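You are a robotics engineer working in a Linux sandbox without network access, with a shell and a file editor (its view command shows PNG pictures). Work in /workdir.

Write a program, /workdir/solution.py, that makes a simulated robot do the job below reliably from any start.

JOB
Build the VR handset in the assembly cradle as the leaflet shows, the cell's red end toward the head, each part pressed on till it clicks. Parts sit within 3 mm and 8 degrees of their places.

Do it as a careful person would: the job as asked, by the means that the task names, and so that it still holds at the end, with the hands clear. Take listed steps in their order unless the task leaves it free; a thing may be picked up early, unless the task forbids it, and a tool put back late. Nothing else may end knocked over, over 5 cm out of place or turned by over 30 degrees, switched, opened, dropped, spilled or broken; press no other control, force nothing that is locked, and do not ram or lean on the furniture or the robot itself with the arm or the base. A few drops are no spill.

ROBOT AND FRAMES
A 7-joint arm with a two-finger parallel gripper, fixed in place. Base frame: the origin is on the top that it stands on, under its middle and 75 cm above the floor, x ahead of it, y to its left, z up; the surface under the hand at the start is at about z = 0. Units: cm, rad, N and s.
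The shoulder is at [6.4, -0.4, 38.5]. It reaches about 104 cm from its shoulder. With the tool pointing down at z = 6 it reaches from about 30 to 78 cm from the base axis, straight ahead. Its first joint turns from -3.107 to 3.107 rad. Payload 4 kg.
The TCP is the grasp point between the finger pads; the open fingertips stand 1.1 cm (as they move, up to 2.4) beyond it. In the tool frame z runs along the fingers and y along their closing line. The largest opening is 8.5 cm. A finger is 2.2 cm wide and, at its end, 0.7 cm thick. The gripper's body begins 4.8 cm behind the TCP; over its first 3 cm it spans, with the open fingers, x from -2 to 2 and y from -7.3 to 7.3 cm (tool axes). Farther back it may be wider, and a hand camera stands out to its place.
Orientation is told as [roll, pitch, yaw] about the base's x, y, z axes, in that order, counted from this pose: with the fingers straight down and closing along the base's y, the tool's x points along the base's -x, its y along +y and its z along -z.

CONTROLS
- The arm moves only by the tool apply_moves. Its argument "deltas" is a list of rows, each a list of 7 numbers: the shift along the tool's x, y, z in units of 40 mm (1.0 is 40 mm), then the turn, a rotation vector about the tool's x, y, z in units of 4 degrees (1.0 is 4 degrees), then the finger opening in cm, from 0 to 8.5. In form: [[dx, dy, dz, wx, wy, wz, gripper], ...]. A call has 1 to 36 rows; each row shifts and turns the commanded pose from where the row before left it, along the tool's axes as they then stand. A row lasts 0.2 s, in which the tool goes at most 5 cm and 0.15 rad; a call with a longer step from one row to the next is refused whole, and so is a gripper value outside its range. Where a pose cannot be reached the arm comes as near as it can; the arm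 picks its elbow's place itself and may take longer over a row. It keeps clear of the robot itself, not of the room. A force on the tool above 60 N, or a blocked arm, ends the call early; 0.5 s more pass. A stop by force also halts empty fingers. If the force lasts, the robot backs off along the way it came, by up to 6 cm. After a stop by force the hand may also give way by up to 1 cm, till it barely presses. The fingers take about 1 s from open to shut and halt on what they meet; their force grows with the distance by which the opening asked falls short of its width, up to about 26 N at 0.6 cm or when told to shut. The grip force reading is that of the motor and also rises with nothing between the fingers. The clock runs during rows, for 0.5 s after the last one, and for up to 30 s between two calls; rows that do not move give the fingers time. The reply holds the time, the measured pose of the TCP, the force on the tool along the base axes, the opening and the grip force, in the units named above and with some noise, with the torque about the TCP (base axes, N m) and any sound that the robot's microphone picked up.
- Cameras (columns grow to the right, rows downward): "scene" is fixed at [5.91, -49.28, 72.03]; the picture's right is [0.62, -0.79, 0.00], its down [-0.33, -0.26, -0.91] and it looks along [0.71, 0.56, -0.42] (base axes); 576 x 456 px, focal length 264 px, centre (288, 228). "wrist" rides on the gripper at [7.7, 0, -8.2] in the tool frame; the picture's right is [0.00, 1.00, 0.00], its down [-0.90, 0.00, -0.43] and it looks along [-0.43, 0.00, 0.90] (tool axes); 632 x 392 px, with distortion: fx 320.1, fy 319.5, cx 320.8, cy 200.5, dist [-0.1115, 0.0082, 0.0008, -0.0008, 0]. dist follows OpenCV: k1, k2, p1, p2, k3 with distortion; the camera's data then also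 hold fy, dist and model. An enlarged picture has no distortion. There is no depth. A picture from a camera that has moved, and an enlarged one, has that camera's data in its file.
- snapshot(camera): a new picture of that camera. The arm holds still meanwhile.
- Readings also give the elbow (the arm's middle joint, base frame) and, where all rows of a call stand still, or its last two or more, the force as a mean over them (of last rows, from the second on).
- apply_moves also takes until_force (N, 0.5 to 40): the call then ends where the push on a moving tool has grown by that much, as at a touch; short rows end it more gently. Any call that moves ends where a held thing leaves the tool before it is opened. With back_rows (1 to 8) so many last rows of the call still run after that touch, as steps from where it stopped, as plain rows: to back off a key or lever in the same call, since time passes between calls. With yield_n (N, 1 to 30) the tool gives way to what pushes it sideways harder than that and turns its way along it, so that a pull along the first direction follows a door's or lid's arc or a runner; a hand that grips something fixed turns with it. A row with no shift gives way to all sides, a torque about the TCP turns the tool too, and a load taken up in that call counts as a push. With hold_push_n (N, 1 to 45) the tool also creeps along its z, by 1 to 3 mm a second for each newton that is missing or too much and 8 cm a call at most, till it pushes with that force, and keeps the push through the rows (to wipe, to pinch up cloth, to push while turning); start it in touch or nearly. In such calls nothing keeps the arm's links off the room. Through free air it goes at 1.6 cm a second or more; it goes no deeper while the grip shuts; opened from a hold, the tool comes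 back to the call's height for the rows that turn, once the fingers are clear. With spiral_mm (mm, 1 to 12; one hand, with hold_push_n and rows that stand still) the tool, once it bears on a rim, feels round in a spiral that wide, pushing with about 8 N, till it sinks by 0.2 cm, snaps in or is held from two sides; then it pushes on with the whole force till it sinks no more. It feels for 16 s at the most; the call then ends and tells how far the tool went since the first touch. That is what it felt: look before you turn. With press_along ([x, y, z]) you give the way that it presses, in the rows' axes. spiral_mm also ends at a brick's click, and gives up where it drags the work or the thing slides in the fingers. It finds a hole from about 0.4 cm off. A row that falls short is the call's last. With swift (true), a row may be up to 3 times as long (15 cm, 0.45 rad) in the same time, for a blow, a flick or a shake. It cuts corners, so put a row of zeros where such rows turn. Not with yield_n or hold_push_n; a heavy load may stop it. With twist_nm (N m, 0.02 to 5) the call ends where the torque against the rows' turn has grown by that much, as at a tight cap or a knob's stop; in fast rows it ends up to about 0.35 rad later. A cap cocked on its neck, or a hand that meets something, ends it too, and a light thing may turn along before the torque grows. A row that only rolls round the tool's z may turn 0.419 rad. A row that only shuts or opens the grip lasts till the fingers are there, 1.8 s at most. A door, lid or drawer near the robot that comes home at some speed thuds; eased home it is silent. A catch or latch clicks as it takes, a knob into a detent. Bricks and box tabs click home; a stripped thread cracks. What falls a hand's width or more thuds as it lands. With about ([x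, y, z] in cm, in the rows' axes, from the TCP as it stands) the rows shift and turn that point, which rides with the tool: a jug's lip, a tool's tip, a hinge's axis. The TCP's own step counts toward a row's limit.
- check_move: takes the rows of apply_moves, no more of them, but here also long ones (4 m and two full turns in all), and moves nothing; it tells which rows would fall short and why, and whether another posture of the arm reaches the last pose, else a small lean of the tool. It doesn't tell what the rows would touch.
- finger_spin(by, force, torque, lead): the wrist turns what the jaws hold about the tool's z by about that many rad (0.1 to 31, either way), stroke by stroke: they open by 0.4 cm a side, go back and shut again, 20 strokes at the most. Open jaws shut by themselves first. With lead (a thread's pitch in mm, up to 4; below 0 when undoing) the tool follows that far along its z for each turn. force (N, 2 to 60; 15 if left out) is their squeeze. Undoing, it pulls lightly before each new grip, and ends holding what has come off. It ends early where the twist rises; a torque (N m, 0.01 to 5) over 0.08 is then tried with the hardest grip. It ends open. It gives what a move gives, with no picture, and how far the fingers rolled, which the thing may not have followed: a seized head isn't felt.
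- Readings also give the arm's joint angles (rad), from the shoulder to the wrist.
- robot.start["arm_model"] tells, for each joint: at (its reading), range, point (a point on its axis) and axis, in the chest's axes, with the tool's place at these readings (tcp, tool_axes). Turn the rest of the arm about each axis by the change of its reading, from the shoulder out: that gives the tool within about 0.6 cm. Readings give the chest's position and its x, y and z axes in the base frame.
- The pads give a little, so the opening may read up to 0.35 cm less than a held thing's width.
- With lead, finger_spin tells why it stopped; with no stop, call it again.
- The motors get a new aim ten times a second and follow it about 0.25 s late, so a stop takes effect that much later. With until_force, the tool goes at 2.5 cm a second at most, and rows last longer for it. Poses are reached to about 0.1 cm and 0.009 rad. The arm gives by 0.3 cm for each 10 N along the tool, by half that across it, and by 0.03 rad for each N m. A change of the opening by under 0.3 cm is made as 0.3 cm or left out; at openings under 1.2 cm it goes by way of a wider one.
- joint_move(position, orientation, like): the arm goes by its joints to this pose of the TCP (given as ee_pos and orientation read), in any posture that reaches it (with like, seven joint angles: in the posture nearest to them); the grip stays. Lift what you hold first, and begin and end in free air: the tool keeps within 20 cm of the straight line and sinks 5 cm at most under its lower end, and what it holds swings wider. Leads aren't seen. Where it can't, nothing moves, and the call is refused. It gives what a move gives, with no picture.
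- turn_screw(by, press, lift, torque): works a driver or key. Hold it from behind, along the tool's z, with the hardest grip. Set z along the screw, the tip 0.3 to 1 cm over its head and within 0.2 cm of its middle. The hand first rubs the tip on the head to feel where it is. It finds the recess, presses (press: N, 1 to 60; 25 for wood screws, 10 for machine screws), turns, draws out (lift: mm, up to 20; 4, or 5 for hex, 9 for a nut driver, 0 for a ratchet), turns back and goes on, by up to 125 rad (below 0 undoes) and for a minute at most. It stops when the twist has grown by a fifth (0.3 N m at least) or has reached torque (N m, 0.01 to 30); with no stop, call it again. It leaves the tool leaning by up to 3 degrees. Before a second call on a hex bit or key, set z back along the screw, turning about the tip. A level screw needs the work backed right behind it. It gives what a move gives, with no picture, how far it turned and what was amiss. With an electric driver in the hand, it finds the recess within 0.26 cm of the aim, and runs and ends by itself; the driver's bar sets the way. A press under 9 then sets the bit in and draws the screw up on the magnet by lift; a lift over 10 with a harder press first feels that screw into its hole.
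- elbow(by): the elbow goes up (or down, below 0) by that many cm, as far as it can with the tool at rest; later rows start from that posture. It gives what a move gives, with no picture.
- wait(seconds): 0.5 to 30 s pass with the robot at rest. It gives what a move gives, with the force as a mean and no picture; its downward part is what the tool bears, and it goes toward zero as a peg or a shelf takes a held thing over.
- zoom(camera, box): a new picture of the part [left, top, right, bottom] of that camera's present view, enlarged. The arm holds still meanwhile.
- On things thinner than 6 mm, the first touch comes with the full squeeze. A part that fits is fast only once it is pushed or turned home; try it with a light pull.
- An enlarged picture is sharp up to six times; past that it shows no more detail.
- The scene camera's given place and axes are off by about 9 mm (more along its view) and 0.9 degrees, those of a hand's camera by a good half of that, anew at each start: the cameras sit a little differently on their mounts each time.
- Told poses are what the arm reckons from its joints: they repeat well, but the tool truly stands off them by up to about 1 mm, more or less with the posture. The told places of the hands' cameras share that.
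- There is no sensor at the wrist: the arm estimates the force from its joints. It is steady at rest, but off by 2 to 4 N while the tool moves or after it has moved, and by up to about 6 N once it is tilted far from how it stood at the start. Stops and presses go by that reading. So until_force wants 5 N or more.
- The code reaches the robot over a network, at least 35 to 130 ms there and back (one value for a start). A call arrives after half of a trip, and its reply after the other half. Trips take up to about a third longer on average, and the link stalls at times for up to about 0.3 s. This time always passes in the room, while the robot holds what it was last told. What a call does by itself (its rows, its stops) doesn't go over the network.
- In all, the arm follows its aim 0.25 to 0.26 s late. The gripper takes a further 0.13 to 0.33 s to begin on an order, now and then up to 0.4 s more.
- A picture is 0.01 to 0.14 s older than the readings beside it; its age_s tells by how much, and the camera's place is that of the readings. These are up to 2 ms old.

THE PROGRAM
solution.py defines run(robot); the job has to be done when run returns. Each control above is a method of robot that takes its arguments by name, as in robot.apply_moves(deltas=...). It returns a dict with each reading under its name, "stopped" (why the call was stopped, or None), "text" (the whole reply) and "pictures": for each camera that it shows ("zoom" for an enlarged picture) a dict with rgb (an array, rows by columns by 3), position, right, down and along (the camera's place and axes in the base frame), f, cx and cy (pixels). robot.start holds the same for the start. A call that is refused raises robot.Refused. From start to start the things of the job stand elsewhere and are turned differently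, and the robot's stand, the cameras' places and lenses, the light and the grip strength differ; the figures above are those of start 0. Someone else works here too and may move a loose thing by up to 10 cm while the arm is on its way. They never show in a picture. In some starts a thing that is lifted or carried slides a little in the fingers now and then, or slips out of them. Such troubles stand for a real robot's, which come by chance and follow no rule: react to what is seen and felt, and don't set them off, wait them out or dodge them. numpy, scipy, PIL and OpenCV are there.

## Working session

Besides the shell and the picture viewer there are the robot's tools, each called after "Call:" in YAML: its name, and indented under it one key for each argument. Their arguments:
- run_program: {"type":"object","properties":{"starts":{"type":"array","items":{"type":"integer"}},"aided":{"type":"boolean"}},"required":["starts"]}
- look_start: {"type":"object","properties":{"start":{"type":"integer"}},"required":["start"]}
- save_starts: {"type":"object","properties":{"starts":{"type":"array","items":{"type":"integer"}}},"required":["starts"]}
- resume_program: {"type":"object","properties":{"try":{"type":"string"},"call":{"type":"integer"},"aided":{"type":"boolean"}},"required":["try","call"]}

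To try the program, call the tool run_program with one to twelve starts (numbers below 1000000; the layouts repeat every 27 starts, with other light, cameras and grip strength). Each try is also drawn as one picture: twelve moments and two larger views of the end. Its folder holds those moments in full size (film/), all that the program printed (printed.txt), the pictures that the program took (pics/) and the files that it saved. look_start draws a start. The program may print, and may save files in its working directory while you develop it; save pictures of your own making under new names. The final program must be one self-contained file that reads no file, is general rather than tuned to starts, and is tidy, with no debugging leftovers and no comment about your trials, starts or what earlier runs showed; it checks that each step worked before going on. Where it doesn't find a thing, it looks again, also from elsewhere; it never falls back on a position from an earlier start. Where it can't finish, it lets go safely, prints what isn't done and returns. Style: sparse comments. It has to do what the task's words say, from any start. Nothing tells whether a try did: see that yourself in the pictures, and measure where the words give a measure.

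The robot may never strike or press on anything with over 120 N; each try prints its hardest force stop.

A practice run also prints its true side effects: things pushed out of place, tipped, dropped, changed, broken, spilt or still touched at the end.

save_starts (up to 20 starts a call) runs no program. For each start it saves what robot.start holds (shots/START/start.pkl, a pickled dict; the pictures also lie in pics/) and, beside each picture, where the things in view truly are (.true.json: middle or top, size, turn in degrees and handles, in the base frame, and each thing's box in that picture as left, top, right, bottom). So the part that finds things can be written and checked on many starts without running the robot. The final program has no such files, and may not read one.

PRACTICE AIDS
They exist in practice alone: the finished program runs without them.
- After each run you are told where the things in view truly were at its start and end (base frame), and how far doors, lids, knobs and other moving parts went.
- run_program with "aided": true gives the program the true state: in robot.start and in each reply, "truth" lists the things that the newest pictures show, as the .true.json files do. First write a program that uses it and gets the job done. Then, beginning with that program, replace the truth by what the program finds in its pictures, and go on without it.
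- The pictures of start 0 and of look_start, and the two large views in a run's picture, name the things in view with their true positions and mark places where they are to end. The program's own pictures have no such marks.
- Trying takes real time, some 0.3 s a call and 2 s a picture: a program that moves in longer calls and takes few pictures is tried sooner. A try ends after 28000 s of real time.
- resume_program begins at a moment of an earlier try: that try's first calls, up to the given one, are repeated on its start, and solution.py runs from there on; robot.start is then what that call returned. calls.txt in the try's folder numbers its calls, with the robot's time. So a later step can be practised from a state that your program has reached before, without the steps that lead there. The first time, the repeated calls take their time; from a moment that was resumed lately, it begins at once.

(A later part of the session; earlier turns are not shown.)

View /workdir/view/a.png

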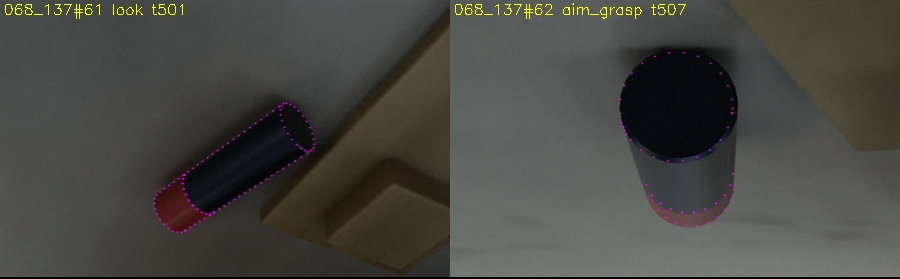

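```bash
cd /workdir; wc -l src/*; cat dev/build.sh
```

```text
  203 src/a_geom.py
  117 src/b_models.py
  133 src/c_view.py
  235 src/d_arm.py
  180 src/e_search.py
  293 src/f_desk.py
  275 src/g_plan.py
  416 src/h_job.py
 1852 total
#!/bin/bash
# build.sh [extra files...] : a-d sources + extras
cd /workdir; cat "$@" > solution.py; python3 -m py_compile solution.py
```

```bash
cd /workdir; cat src/h_job.py
```

```text
# ---------------------------------------------------------------- the job

CERTAIN = 0.74


class Builder:
    def __init__(self, robot):
        self.arm = Arm(robot)
        self.camera = Camera(self.arm)
        self.desk = Desk()
        self.planner = Planner(self.arm, self.desk)
        self.load = None
        self.shakes = 0

    def build(self):
        self.survey()
        moves = collections.Counter()
        while part := next((part for part in self.desk.parts if not part.fitted), None):
            moves[part] += 1
            if moves[part] > 20:
                raise Defeat(f"the {part.name} would not go in")
            if self.arm.bumps > 2:
                raise Defeat("the hand keeps meeting something unseen")
            try:
                self.untangle()
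                self.advance(part)
            except Setback as setback:
                print(f"{part.name}: {setback}")
                self.let_go()

    def advance(self, part):
        """Makes one move toward having the part fitted, which may be to clear another out of its way."""
        if not part.sure:
            self.find(part)
        seat = self.desk.seat_under(part, part.pose)
        if seat is not None and part.presses < 2:
            self.arm.clicked = part.sure = False
            return self.finish(part, seat)
        chosen = (self.planner.burdens(part) or [part])[0]
        for _ in range(3):
            if not chosen.sure and not self.inspect(chosen, chosen.middle):
                return
            move = self.planner.move(chosen, fit=chosen is part)
            if not move:
                break
            if move.purpose == "shake" and self.shakes == 3:
                raise Defeat(" and ".join(f"the {thing.name}" for thing in move.cargo) + " are stuck together")
            if not move.blockers:
                self.pick(move)
                return {"fit": self.fit, "park": self.park, "shake": self.shake}[move.purpose](move)
            chosen = min(move.blockers, key=self.desk.parts.index)
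        chosen.sure = False
        self.desk.venture()
        raise Setback(f"no way to take the {chosen.name}")

    def travel(self, goal, opening=0.0):
        """Goes there by a free way, with the load or else setting the fingers to the opening."""
        cargo = {thing: self.load.grasp.held @ T for thing, T in self.load.cargo.items()} if self.load else {}
        route = self.planner.route(goal, max(opening, self.arm.width), cargo)
        try:
            if not route:
                self.desk.venture()
                raise Setback("no free way")
            self.arm.grip = min(opening, OPEN)
            self.arm.go(*route)
        except Setback:
            self.planner.failed.append(goal)
            raise
        self.arm.raise_elbow()

    def untangle(self):
        """Rights a wrist that has come out back to front, at a place where the hand has room to swing."""
        arm = self.arm
        if abs(arm.joints[4]) > 1.9 or arm.joints[5] < -0.5:
            _, start, _, spin, *_ = arm.polar(arm.aim)
            for bearing in sorted(np.arange(-1.2, 1.3, 0.2), key=lambda bearing: abs(bearing - start)):
                station = arm.cartesian((36, bearing, 22, spin, 0, -0.12))
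                if all(min(self.desk.room(hand_model(OPEN), T).values()) > 1.5 for T in nudged(station, 9)):
                    self.travel(station, arm.grip)
                    return arm.take_posture([bearing, 0.35, 0, 2.2, 0, 0.5, spin])

    # ------------------------------------------------------------ looking

    def find_cradle(self):
        model = self.desk.cradle.model
        for spin, bearing in itertools.product((0, 1.5, -1.5), (0.26, -0.6, 1.1)):
            self.arm.go(self.arm.cartesian((46, bearing, 44, spin, 0, -0.25 * (not spin))))
            ahead = flat(*self.arm.axis, 0, bearing) @ flat(42)
            view = self.camera.shoot()
            self.camera.desk = np.full(3, np.percentile(view.rgb, 65))
            for _, T in Ground(view, ahead, (26, 40)).search(model, [np.eye(4)], [2 * pi], 1):
                view = self.camera.shoot(apply(T, 1.3 * model.corners))
                for score, T in Ground(view, T, (14, 8)).search(model, [np.eye(4)], [2 * pi], 1):
                    rating, T = settle(view, model, T)
                    if score > 0.2 and rating > 0.3:
                        self.camera.desk = desk_colour(view, T)
                        return flat(*T[:2, 3], 0, heading(T)), view
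        raise Defeat("the cradle is nowhere to be seen")

    def survey(self):
        """Looks over the desk from above all that stands on it, then at the cradle from nearby."""
        arm, camera, desk = self.arm, self.camera, self.desk
        arm.go(raised(arm.aim, 45 - arm.tool[2, 3]))
        cradle, first = self.find_cradle()
        patches, wide, of_cradle = [], [], [first]
        for x, y in ((-27, 8), (-27, -14), (0, -14), (25, -14), (25, 8), (0, 8)):
            station = cradle @ down(x, y - 10, 42, pi / 2)
            station[0, 3] = max(station[0, 3], arm.axis[0] + 12)
            reach, bearing, z, spin, *_ = arm.polar(station)
            arm.go(arm.cartesian((np.clip(reach, 32, 58), bearing, z, np.clip(spin, -2.3, 2.3), 0, 0)))
            patches.append((camera.shoot(apply(cradle, rect(x - 19, x + 19, y - 14, y + 14, 0))), cradle @ flat(x, y)))
            if y > 0:
                wide.append(camera.shoot())
        desk.cradle.pose = cradle
        for x, y, z, yaw in ((0, -3, 16, 0.5 * pi), (3, -2, 15, 0.85 * pi), (-3, -3, 10, 0.25 * pi)):
            station = arm.polar(cradle @ down(x, y, z, yaw))
            station[3] = np.clip(station[3], -2.3, 2.3)
            arm.go(arm.cartesian(station))
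            of_cradle.append(camera.shoot(apply(cradle, 1.1 * desk.cradle.model.corners)))
        desk.cradle.pose = camera.calibrate([*of_cradle, *wide, patches[-1][0]], desk.cradle.model, cradle)
        desk.map_fixtures(wide)
        desk.map_parts([Ground(view, frame, (21, 16), desk.screens()) for view, frame in patches])
        for part in desk.parts:
            if part.pose is not None and not part.sure:
                try:
                    self.inspect(part, part.middle)
                except Setback:
                    self.let_go()

    def look(self, point, radius, earlier=()):
        """A picture of the desk round a point."""
        opening = max(self.arm.grip, 3)
        for tool in itertools.islice(self.planner.vantages(point, radius, [view.eye for view in earlier]), 5):
            try:
                self.travel(tool, opening)
                return self.camera.shoot(circle(radius, 0) + point)
            except Setback:
                if self.arm.stopped:
                    raise
        return None

    def inspect(self, part, point, least=0.0):
        """Looks closely whether the part lies there, and from a second side unless it plainly stands on the desk."""
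        desk, model = self.desk, part.model
        view = self.look(point, model.radius + 2)
        part.pose, part.sure, part.leans = None, False, False
        if not view:
            return False
        rating, T = desk.recognise(view, part, point, part.stances)
        if rating < CERTAIN or not upright(T) or not desk.lies_free(part, T):
            levels = np.arange(0, desk.height_at(point, model.radius) + 0.8, 0.7)
            fits = [desk.recognise(view, part, point, [stance], z) for stance in part.stances for z in levels]
            fits.append(top(desk.seat_fits(view, part, desk.cradle.pose @ part.seat)))
            fits = ranked(fit for fit in fits if fit[0] > 0.15)[:8]
            if not fits:
                return False
            second = self.look(apply(fits[0][1], model.centre), model.radius + 2, [view])
            rating, T = desk.triangulate([view, second] if second else [view], part, [T for _, T in fits])
            part.leans = True
        if rating > max(part.proof, least) and not desk.is_twin(part, T):
            part.pose, part.sure = part.tidy(T), True
        return part.sure

    def find(self, part):
        """Looks where the part was last, round there, and then all over the desk from two sides."""
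        desk = self.desk
        last = desk.cradle.middle if part.pose is None else np.r_[part.middle[:2], 1]
        spots = apply(desk.cradle.pose, [(x, y, 1) for x in range(-30, 31, 20) for y in (-26, -10, 6)])
        spots = [last, *sorted(spots, key=lambda spot: norm(spot - last))]
        seen = [[] for _ in spots]
        for proof in (0.66, part.proof):
            hints, tried = [], []
            for k, (spot, earlier) in enumerate(zip(spots, seen)):
                if view := self.look(spot, 14, earlier):
                    earlier.append(view)
                    hints += desk.hints(view, spot, part)
                least = {0: 0.16, len(spots) - 1: 0.11}.get(k, 0.24)
                for rating, point in ranked(hints):
                    if rating > least and all(norm((point - other)[:2]) > 1.3 for other in tried):
                        tried.append(point)
                        if self.inspect(part, point, proof):
                            return
        raise Defeat(f"the {part.name} is nowhere to be seen")

    # ------------------------------------------------------------ handling

    def aim_grasp(self, move):
        """Corrects the grasp by a last look at the part, unless something tall stands between."""
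        part, others = move.part, self.desk.screens()
        view = self.camera.shoot(apply(part.pose, 1.3 * part.model.corners))
        if view.blocked(apply(part.pose, part.model.wires[::7]), others).mean() > 0.6:
            return
        spread = LYING
        if part.leans:
            spread, others = (0.3, 0.3, 0.02, 0.015, 0.015, 0.1), self.desk.screens(*self.desk.things([part]))
        rating, T = best_fit([view], part.model, nudged(part.pose, 0.25), part.stiffen(spread), others=others)
        if rating < part.proof - 0.08:
            part.sure = False
            raise Setback(f"the {part.name} is not where it was")
        move.grasp.tool, part.pose = T @ inv(part.pose) @ move.grasp.tool, T
        if min(self.desk.room(hand_model(round(move.opening, 1)), move.grasp.tool, [part]).values()) < -0.1:
            raise Setback(f"too little room beside the {part.name}")

    def pick(self, move):
        arm, part, grasp = self.arm, move.part, move.grasp
        self.travel(backed(grasp.tool), move.opening)
        self.aim_grasp(move)
        part.sure = False
        self.planner.failed.append(grasp.tool)
        arm.go(backed(grasp.tool))
        if arm.feel(grasp.tool, 7, 0.4) > 0.25:
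            arm.withdraw()
            raise Setback(f"the fingers met something on the way to the {part.name}")
        miss = twist(inv(arm.tool) @ grasp.tool)
        arm.set_grip(0)
        if not -0.45 < arm.width - grasp.width < 0.25:
            arm.set_grip(move.opening)
            arm.withdraw()
            raise Setback(f"the fingers did not close on the {part.name} as they should")
        self.planner.failed.pop()
        grasp.held = flat(miss[0], 0, miss[2]) @ grasp.held
        self.load, part.presses = move, 0
        arm.go(backed(grasp.tool), step=1.2)

    def in_hand(self, view):
        """Works out anew how the load sits between the fingers. Tells whether that was plain to see."""
        arm, part, grasp = self.arm, self.load.part, self.load.grasp
        if arm.width < 0.3:
            raise Setback(f"the {part.name} slipped out")
        models = part.squeezed(grasp.held, arm.width)
        rating, held = top(held_fit(view, model, grasp.held, arm.width) for model in models)
        if rating > 0.45:
            grasp.held = held
        return rating > 0.45

    def lower(self, target):
        """Sets the load down at this pose and draws the fingers away."""
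        arm, part = self.arm, self.load.part
        tool = target @ inv(self.load.grasp.held)
        tool = raised(tool, max(0.12 - lowest(hand_model(round(arm.width, 1)), tool), -0.1))
        arm.go(raised(tool, 2), step=1.5)
        arm.feel(tool)
        part.pose, self.load = arm.tool @ self.load.grasp.held, None
        arm.set_grip(arm.width + 1.2)
        arm.withdraw()

    def park(self, move):
        part = move.part
        self.travel(raised(move.target @ inv(move.grasp.held), HOVER))
        self.in_hand(self.camera.shoot(apply(self.arm.tool @ move.grasp.held, 1.4 * part.model.corners)))
        if tilt(move.target @ inv(move.grasp.held) @ FLIP) > 1.15:
            raise Setback(f"the {part.name} turned in the fingers")
        if not upright(move.target):
            self.planner.failed.append(move.target @ inv(move.grasp.held))
        self.lower(move.target)
        view = self.camera.shoot(circle(part.model.radius + 1.5, 0) + part.middle)
        rating, T = best_fit([view], part.model, nudged(move.target, 0.3), part.stiffen(LYING))
        if rating > CERTAIN:
            part.pose, part.sure, part.leans = part.tidy(T), True, False

    def shake(self, move):
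        """Tips and jiggles a caught part low over the desk, so that its host slides off, and sets it down elsewhere."""
        arm, (_, host), held = self.arm, move.cargo, move.grasp.held
        host.sure = False
        self.shakes += 1
        self.travel(move.target @ inv(held))
        host.pose = grounded(host.model, move.target @ move.cargo[host])
        for T in tipped(move.target, move.cargo) * 2:
            tool = T @ inv(held)
            arm.go(tool)
            arm.send([tool @ flat(yaw=yaw) for yaw in (0.07, -0.07) * 4 + (0,) * 15])
            arm.go(move.target @ inv(held))
        self.let_go()
        self.find(host)

    def check_shell(self, view, others=()):
        """Makes sure that the shell still lies in the cradle. Returns by how much it seems to be off."""
        shell = self.desk.shell
        nominal = self.desk.cradle.pose @ shell.seat
        spread = (0.1, 0.1, 0.005, 0.001, 0.001, 0.005)
        fits = [refine([view], shell.model, T, spread, (0.2, 0.12, 0.08, 0.06), others) for T in nudged(nominal, 0.12)]
        seen, support = max(fits, key=lambda fit: fit[1])
        if support < 0.45:
            shell.fitted = shell.sure = False
            raise Setback("the shell has shifted in the cradle")
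        return seen @ inv(nominal)

    def align(self, move):
        """Sees the load and its seat in one picture. Returns the seat's pose."""
        arm, part = self.arm, move.part
        around = circle(max(part.model.radius, 3.2), 0) + move.target[:3, 3]
        view = self.camera.shoot(np.vstack([apply(arm.tool @ move.grasp.held, 1.2 * part.model.corners), around]))
        if not self.in_hand(view):
            raise Setback(f"the {part.name} sits askew in the fingers")
        if part is self.desk.shell:
            return move.target
        return self.check_shell(view, [(part.model, arm.tool @ move.grasp.held, 0.05)]) @ move.target

    def fit(self, move):
        arm, part, grasp = self.arm, move.part, move.grasp
        self.travel(raised(move.target @ inv(grasp.held), HOVER))
        arm.clicked = False
        for _ in range(3):
            seat = self.align(move)
            tool = raised(seat, part.drop) @ inv(grasp.held)
            room = self.desk.room(hand_model(round(grasp.width + 0.7, 1)), tool, [part])
            if tilt(tool @ FLIP) > 0.36 or min(room.values()) < -0.2:
                raise Setback(f"the {part.name} slid too far in the fingers")
            arm.go(pose(part.swerve * seat[:3, 0]) @ raised(tool, HOVER - 0.4))
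            if self.insert(part, tool):
                break
            arm.go(raised(arm.aim, 1.5), raised(tool, HOVER), step=1)
        else:
            raise Setback(f"the {part.name} does not enter its seat")
        part.pose, self.load = seat, None
        arm.set_grip(grasp.width + 0.7)
        arm.withdraw()
        self.finish(part, seat)

    def insert(self, part, tool):
        """Lowers the load into its seat and presses it, feeling round for the way in if need be."""
        arm = self.arm
        if part.drop:
            return arm.feel(tool) < 0.3
        arm.feel(raised(tool, 0.65), step=0.4)
        if arm.feel(raised(tool, -0.3)) < 0.3 + ENTRY:
            self.press(part.click, 8)
            if arm.clicked or not part.click:
                return True
        if -0.2 < arm.tool[2, 3] - tool[2, 3] < 1.6:
            arm.spiral(8)
        if arm.tool[2, 3] > tool[2, 3] + ENTRY and not arm.clicked:
            return False
        self.press(part.click, 14)
        return True

    def press(self, click, extra):
        """Pushes on in small steps until the part clicks, gives way without a click or takes the extra force."""
        arm = self.arm
        start = arm.aim
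        for depth in np.arange(0.6 * click / STIFFNESS, (click + extra) / STIFFNESS, 0.15) if click else ():
            if arm.clicked or arm.tool[2, 3] < start[2, 3] - 0.55 or not arm.send([raised(start, -depth)] * 2):
                break
        arm.send([raised(arm.aim, arm.tool[2, 3] - arm.aim[2, 3])] * 2)

    def press_from_above(self, part, seat):
        """Presses a part that lies in its seat home with the fingertips."""
        arm = self.arm
        part.presses += 1
        tool, opening = self.planner.pressing(part, seat)
        self.travel(raised(tool, 2.2), arm.grip)
        arm.set_grip(opening)
        if arm.feel(raised(tool, -0.3)) < 0.5 + ENTRY + part.drop:
            self.press(part.click, 14 + 5 * part.presses)
        arm.withdraw()
        arm.set_grip(max(opening, 3))

    def lies_in(self, part, seat):
        """Whether a picture from where the hand is shows the part in its seat."""
        view = self.camera.shoot(apply(seat, 1.5 * part.model.corners))
        for rating, T in ranked(self.desk.seat_fits(view, part, seat)):
            if rating > 0.35 and self.desk.seat_under(part, T) is not None:
                part.pose = T
                return True
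        return False

    def finish(self, part, seat):
        """Sees to it that a part that has been put into its seat is home."""
        if not self.arm.clicked:
            if not self.lies_in(part, seat):
                part.presses += 1
                raise Setback(f"the {part.name} is not in its seat")
            if part.click:
                self.press_from_above(part, seat)
                if not self.arm.clicked:
                    raise Setback(f"the {part.name} did not click")
        self.desk.join(part, seat)
        self.desk.caution = 1.0
        print(f"{part.name}: fitted")
        if part is self.desk.parts[-1] and (view := self.look(self.desk.cradle.middle, 9)):
            self.check_shell(view)

    def let_go(self):
        """Frees the hand after a setback: what it still holds is set down where there is room."""
        arm = self.arm
        if self.load:
            part, grasp = self.load.part, self.load.grasp
            arm.set_grip(0)
            part.pose, part.sure = grounded(part.model, arm.tool @ grasp.held), False
            try:
                if arm.width > 0.3:
                    target = self.planner.parking(part, grasp, self.planner.free_spots(part))[1]
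                    if target is not None:
                        self.travel(raised(target @ inv(grasp.held), HOVER))
                    self.lower(part.pose if target is None else target)
            except Setback:
                if self.load:
                    arm.feel(raised(arm.aim, -lowest(part.model, arm.tool @ grasp.held)))
                    part.pose = grounded(part.model, arm.tool @ grasp.held)
                    arm.set_grip(arm.width + 1)
            self.load = None
        if min(self.desk.room(hand_model(round(arm.width, 1)), arm.aim).values()) < 0.3:
            arm.send(arm.way(arm.aim, backed(arm.aim), 1.2))


def run(robot):
    builder = Builder(robot)
    try:
        builder.build()
        print("The handset is built.")
    except (Defeat, Setback, robot.Refused) as reason:
        builder.let_go()
        left = ", ".join(part.name for part in builder.desk.parts if not part.fitted)
        print(f"Stopped, as {reason}. Not fitted: {left}.")
```

```bash
cd /workdir; cat src/d_arm.py
```

```text
# ---------------------------------------------------------------- the robot

FLIP = np.diag([-1.0, 1.0, -1.0, 1.0])
OPEN = 8.5
HAND_LENGTH = 30.95
STIFFNESS = 22


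class Setback(Exception):
    """A step went wrong in a way that a new look and another try may mend."""


class Defeat(Exception):
    """The job can't be finished."""


def down(x=0.0, y=0.0, z=0.0, yaw=0.0):
    return flat(x, y, z, yaw) @ FLIP


def raised(T, height):
    return flat(z=height) @ T


def backed(tool):
    """The pose from which the hand comes in along its fingers."""
    return tool @ flat(z=3.6 / min(tool[2, 2], -0.6))


def fingertip(width):
    """How far the fingertips stand beyond the TCP at this opening."""
    return math.sqrt(5.71 ** 2 - (width / 2 - 0.58) ** 2) - 3.284


def finger_solids(width):
    y, z = width / 2, fingertip(width)
    outlines = [(1.1, [(y, z), (y + 0.72, z), (y + 0.72, z - 3.75), (y, z - 3.75)]),
                (0.75, [(y + 0.7, z - 0.55), (y + 1.35, z - 0.55), (y + 2.2, z - 4), (y + 0.7, z - 4)]),
                (1.4, [(y + 0.2, z - 3.7), (y + 1.6, z - 3.4), (y + 3.1, z - 4.4), (6.5 + width / 20, -6.3 - width / 5),
                       (6.3, -7.6 - width / 4.5), (3, -9.3), (y + 0.2, z - 5)]),
                (2.0, [(y + 0.1, z - 4.1), (y + 1.3, z - 4.1), (2, -8.7), (0.7, -8.7)])]
    return [Solid(None, [(x, side * a, b) for a, b in outline for x in (-half, half)], edges=False)
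            for half, outline in outlines for side in (1, -1)]


@functools.cache
def finger_model(width):
    return Model(finger_solids(width), step=0.8)


@functools.cache
def hand_model(width):
    camera = [(x, y, z) for x, z in ((3.7, -12.9), (3.7, -11.6), (6.3, -9), (8.8, -7.9), (9.9, -10.3), (7.5, -11.6))
              for y in (-1.35, 1.35)]
    body = [prism(circle(3.85, -10.1, n=16), -24), prism(circle(4.8, -24, n=12), -35),
            box(-2, 2, -4.1, 4.1, -10.1, -4.8), box(0, 7.9, -4.6, 4.6, -16.9, -14),
            box(-5.5, -3, -1.65, 1.65, -12.1, -8.2), camera]
    return Model(finger_solids(width) + [Solid(None, piece, edges=False) for piece in body], step=0.8)


class Arm:
    """Sends rows, and keeps count of the commanded pose from which they start."""

    def __init__(self, robot):
        self.robot = robot
        joints = np.array(robot.start["arm_model"]["point"]) + robot.start["chest position"]
        self.axis = joints[0, :2]
        self.shoulder = np.r_[self.axis, joints[1, 2]]
        self.grip = OPEN
        self.clicked = False
        self.bumps = 0
        self.read(robot.start)
        self.aim = self.tool

    def read(self, reply):
        self.tool = pose(reply["ee_pos"], Rotation.from_euler("xyz", reply["orientation"]).as_rotvec()) @ FLIP
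        self.joints = np.array(reply["joint angles"])
        self.width = reply["gripper_width"]
        self.stopped = reply["stopped"]
        self.listen(reply)

    def listen(self, reply):
        self.clicked |= "snap" in (reply.get("heard") or "")

    def polar(self, T):
        """Reach, bearing, height, the hand's spin against the bearing, and its lean."""
        x, y = T[:2, 3] - self.axis
        bearing = math.atan2(y, x)
        lean = unit(np.cross(T[:3, 2], (0, 0, 1))) * tilt(T @ FLIP)
        spin = wrap(heading(pose(turn=-lean) @ T @ FLIP) - bearing - pi)
        return np.r_[math.hypot(x, y), bearing, T[2, 3], spin, apply(flat(yaw=-bearing), lean)[:2]]

    def cartesian(self, polar):
        reach, bearing, z, spin, *lean = polar
        return flat(*self.axis, z, bearing) @ pose((reach, 0, 0), (*lean, 0)) @ down(yaw=spin + pi)

    def strain(self, T):
        """How awkward a pose is for the arm: 0 at ease, infinite where it can't be reached."""
        _, bearing, _, spin, sideways, outward = self.polar(T)
        wrist = apply(T, (0, 0, -HAND_LENGTH)) - self.shoulder
        stretch = norm(wrist)
        if not (24.5 < stretch < 72.3 and abs(spin) < 2.9 and abs(bearing) < 2.1 and norm(wrist[:2]) > 18):
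            return math.inf
        roll = spin + abs(sideways) * math.atan2(sideways, outward + 0.35)
        return (max(abs(spin) - 1.7, abs(roll) - 1.7, 0) ** 2 + max(stretch - 69, 27 - stretch, 0) ** 2 / 5
                + 0.05 * abs(spin) + 20 * max(abs(bearing) - 1.6, 0) ** 2)

    def way(self, start, goal, step=4.0):
        """Poses from start to goal, round the base and within the wrist's range."""
        a, b = self.polar(start), self.polar(goal)
        if abs(a[3] - self.polar(self.aim)[3]) < 0.5 and a[3] * self.joints[6] < -4:
            a[3] += math.copysign(2 * pi, self.joints[6])
        d = b - a
        length = norm((d[0], d[1] * max(a[0], b[0]), d[2]))
        turn = abs(d[1] + d[3]) + norm(d[4:]) + abs(d[1]) * max(norm(a[4:]), norm(b[4:]))
        n = math.ceil(max(length / step, turn / 0.135, 0.5))
        return [self.cartesian(a + d * k / n) for k in range(1, n + 1)]

    def send(self, poses, **options):
        """Follows the poses, one a row. Tells whether the arm got through all of them."""
        for first in range(0, len(poses), 36):
            chunk = poses[first:first + 36]
            steps = [twist(inv(a) @ b) for a, b in zip([self.aim] + chunk, chunk)]
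            rows = [[*(s[:3] / 4).tolist(), *(np.degrees(s[3:]) / 4).tolist(), float(self.grip)] for s in steps]
            self.read(self.robot.apply_moves(deltas=rows, **options))
            if self.stopped:
                self.aim = self.tool
                return False
            self.aim = chunk[-1]
        return True

    def go(self, *goals, step=4.0):
        """Moves through free air, with a pause at each goal."""
        legs = [self.way(a, b, step) for a, b in zip((self.aim, *goals), goals)]
        if not self.send([T for leg in legs for T in leg + leg[-1:]]):
            self.bumps += "left the tool" not in self.stopped
            raise Setback(self.stopped)
        error = twist(inv(self.aim) @ self.tool)
        if norm(error[:3]) > 0.8 or norm(error[3:]) > 0.06:
            self.aim = self.tool
            raise Setback("the arm fell short of a pose")
        slack = np.repeat((0.06, 0.006), 3)
        error -= 0.8 * np.clip(error, -slack, slack)
        self.aim = self.aim @ pose(error[:3], error[3:])

    def feel(self, goal, force=6, step=0.2):
        """Creeps straight toward the goal until something is touched. Returns the way that was left."""
        left = goal[:3, 3] - self.aim[:3, 3]
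        slow = pose(-unit(left) * min(norm(left), 1.2)) @ goal
        self.send(self.way(self.aim, slow, 0.5) + self.way(slow, goal, step), until_force=force)
        return norm(goal[:3, 3] - self.tool[:3, 3])

    def withdraw(self):
        self.send(self.way(self.aim, backed(self.aim), 1.2))

    def spiral(self, force):
        """Feels round for the hole under what is held, and pushes it in."""
        rows, downward = [[0.0] * 6 + [self.grip]] * 2, (-self.aim[2, :3]).tolist()
        self.read(self.robot.apply_moves(deltas=rows, hold_push_n=force, spiral_mm=4, press_along=downward))
        self.take_posture(self.joints)

        self.grip = min(opening, OPEN)
        self.send([self.aim])

    def raise_elbow(self):
        if abs(self.joints[2]) > 0.6:
            self.read(self.robot.elbow(by=25))

    def take_posture(self, joints):
        """Comes as near to these joint angles as may be, with the tool where it is and no longer pushing."""
        orientation = Rotation.from_matrix((self.tool @ FLIP)[:3, :3]).as_euler("xyz")
        with contextlib.suppress(self.robot.Refused):
            self.read(self.robot.joint_move(position=self.tool[:3, 3].tolist(), orientation=orientation.tolist(),
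                                            like=[float(angle) for angle in joints]))
        self.aim = self.tool


class Camera:
    """The hand camera, whose true place on its mount is worked out from pictures of the cradle."""

    def __init__(self, arm):
        self.arm = arm
        self.lens = arm.robot.snapshot(camera="wrist")["pictures"]["wrist"]
        self.size = np.array(self.lens["rgb"].shape[1::-1])
        axes = np.column_stack([self.lens[axis] for axis in ("right", "down", "along")])
        self.told = inv(arm.tool) @ pose(self.lens["position"], Rotation.from_matrix(axes).as_rotvec())
        self.mount, self.zoom = self.told, 1.0
        self.desk = np.median(self.lens["rgb"], axis=(0, 1))

    def pixels(self, tool, points):
        seen = apply(inv(tool @ self.mount), points)
        xy = np.clip(seen[:, :2] / np.maximum(seen[:, 2:], 1), -1.3, 1.3)
        r2 = (xy ** 2).sum(1, keepdims=True)
        k1, k2 = self.lens["dist"][:2]
        return xy * (1 + k1 * r2 + k2 * r2 * r2) * self.lens["f"] + (self.lens["cx"], self.lens["cy"])

    def shoot(self, points=None):
        """A picture enlarged to these points, or of the whole view."""
        low, high = np.zeros(2), self.size
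        if points is not None:
            uv = np.clip(self.pixels(self.arm.tool, points), 0, self.size)
            span = self.size * np.clip(((np.ptp(uv, axis=0) + 12) / self.size).max(), 1 / 6, 1)
            low = np.clip((uv.min(0) + uv.max(0) - span) / 2, 0, self.size - span)
            high = low + span
        reply = self.arm.robot.zoom(camera="wrist", box=[int(v) for v in (*low, *high)])
        self.arm.listen(reply)
        view = View(reply["pictures"]["zoom"], self.arm.tool, self)
        view.blockers.append((finger_model(round(self.arm.width, 1)), self.arm.tool, 0.08))
        return view

    def calibrate(self, views, model, start):
        """Fits the mount and the lens together with the pose of a thing seen from several sides."""
        def unpack(x):
            return self.told @ pose(x[:3], x[3:6]), 1 + x[6], start @ flat(*x[7:])

        def misses(x):
            mount, zoom, T = unpack(x)
            return np.concatenate([m.misses(inv(m.view.tool @ mount) @ T, zoom / self.zoom) for m in matches])

        x = np.zeros(11)
        spread = [0.5] * 3 + [0.01] * 3 + [0.005, 2, 2, 0.01, 0.1]
        seen = [settle(view, model, start)[1] for view in views]
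        for _ in range(3):
            matches = {match: T for view, T in zip(views, seen) if (match := view.match(model, T, 0.05))}
            trust = np.concatenate([m.strength / (1 + m.misses(inv(m.view.camera) @ T) ** 2)
                                    for m, T in matches.items()])
            for softness in (100, 10):
                x = robust_fit(lambda y: misses(y) / softness, trust * softness / 2, x, spread)
            self.mount, self.zoom, T = unpack(x)
            seen = [refine([view], model, T, (0.3, 0.3, 0.01, 0.001, 0.001, 0.01), (0.3, 0.2, 0.1, 0.06, 0.04))[0]
                    for view in views]
        return T
```

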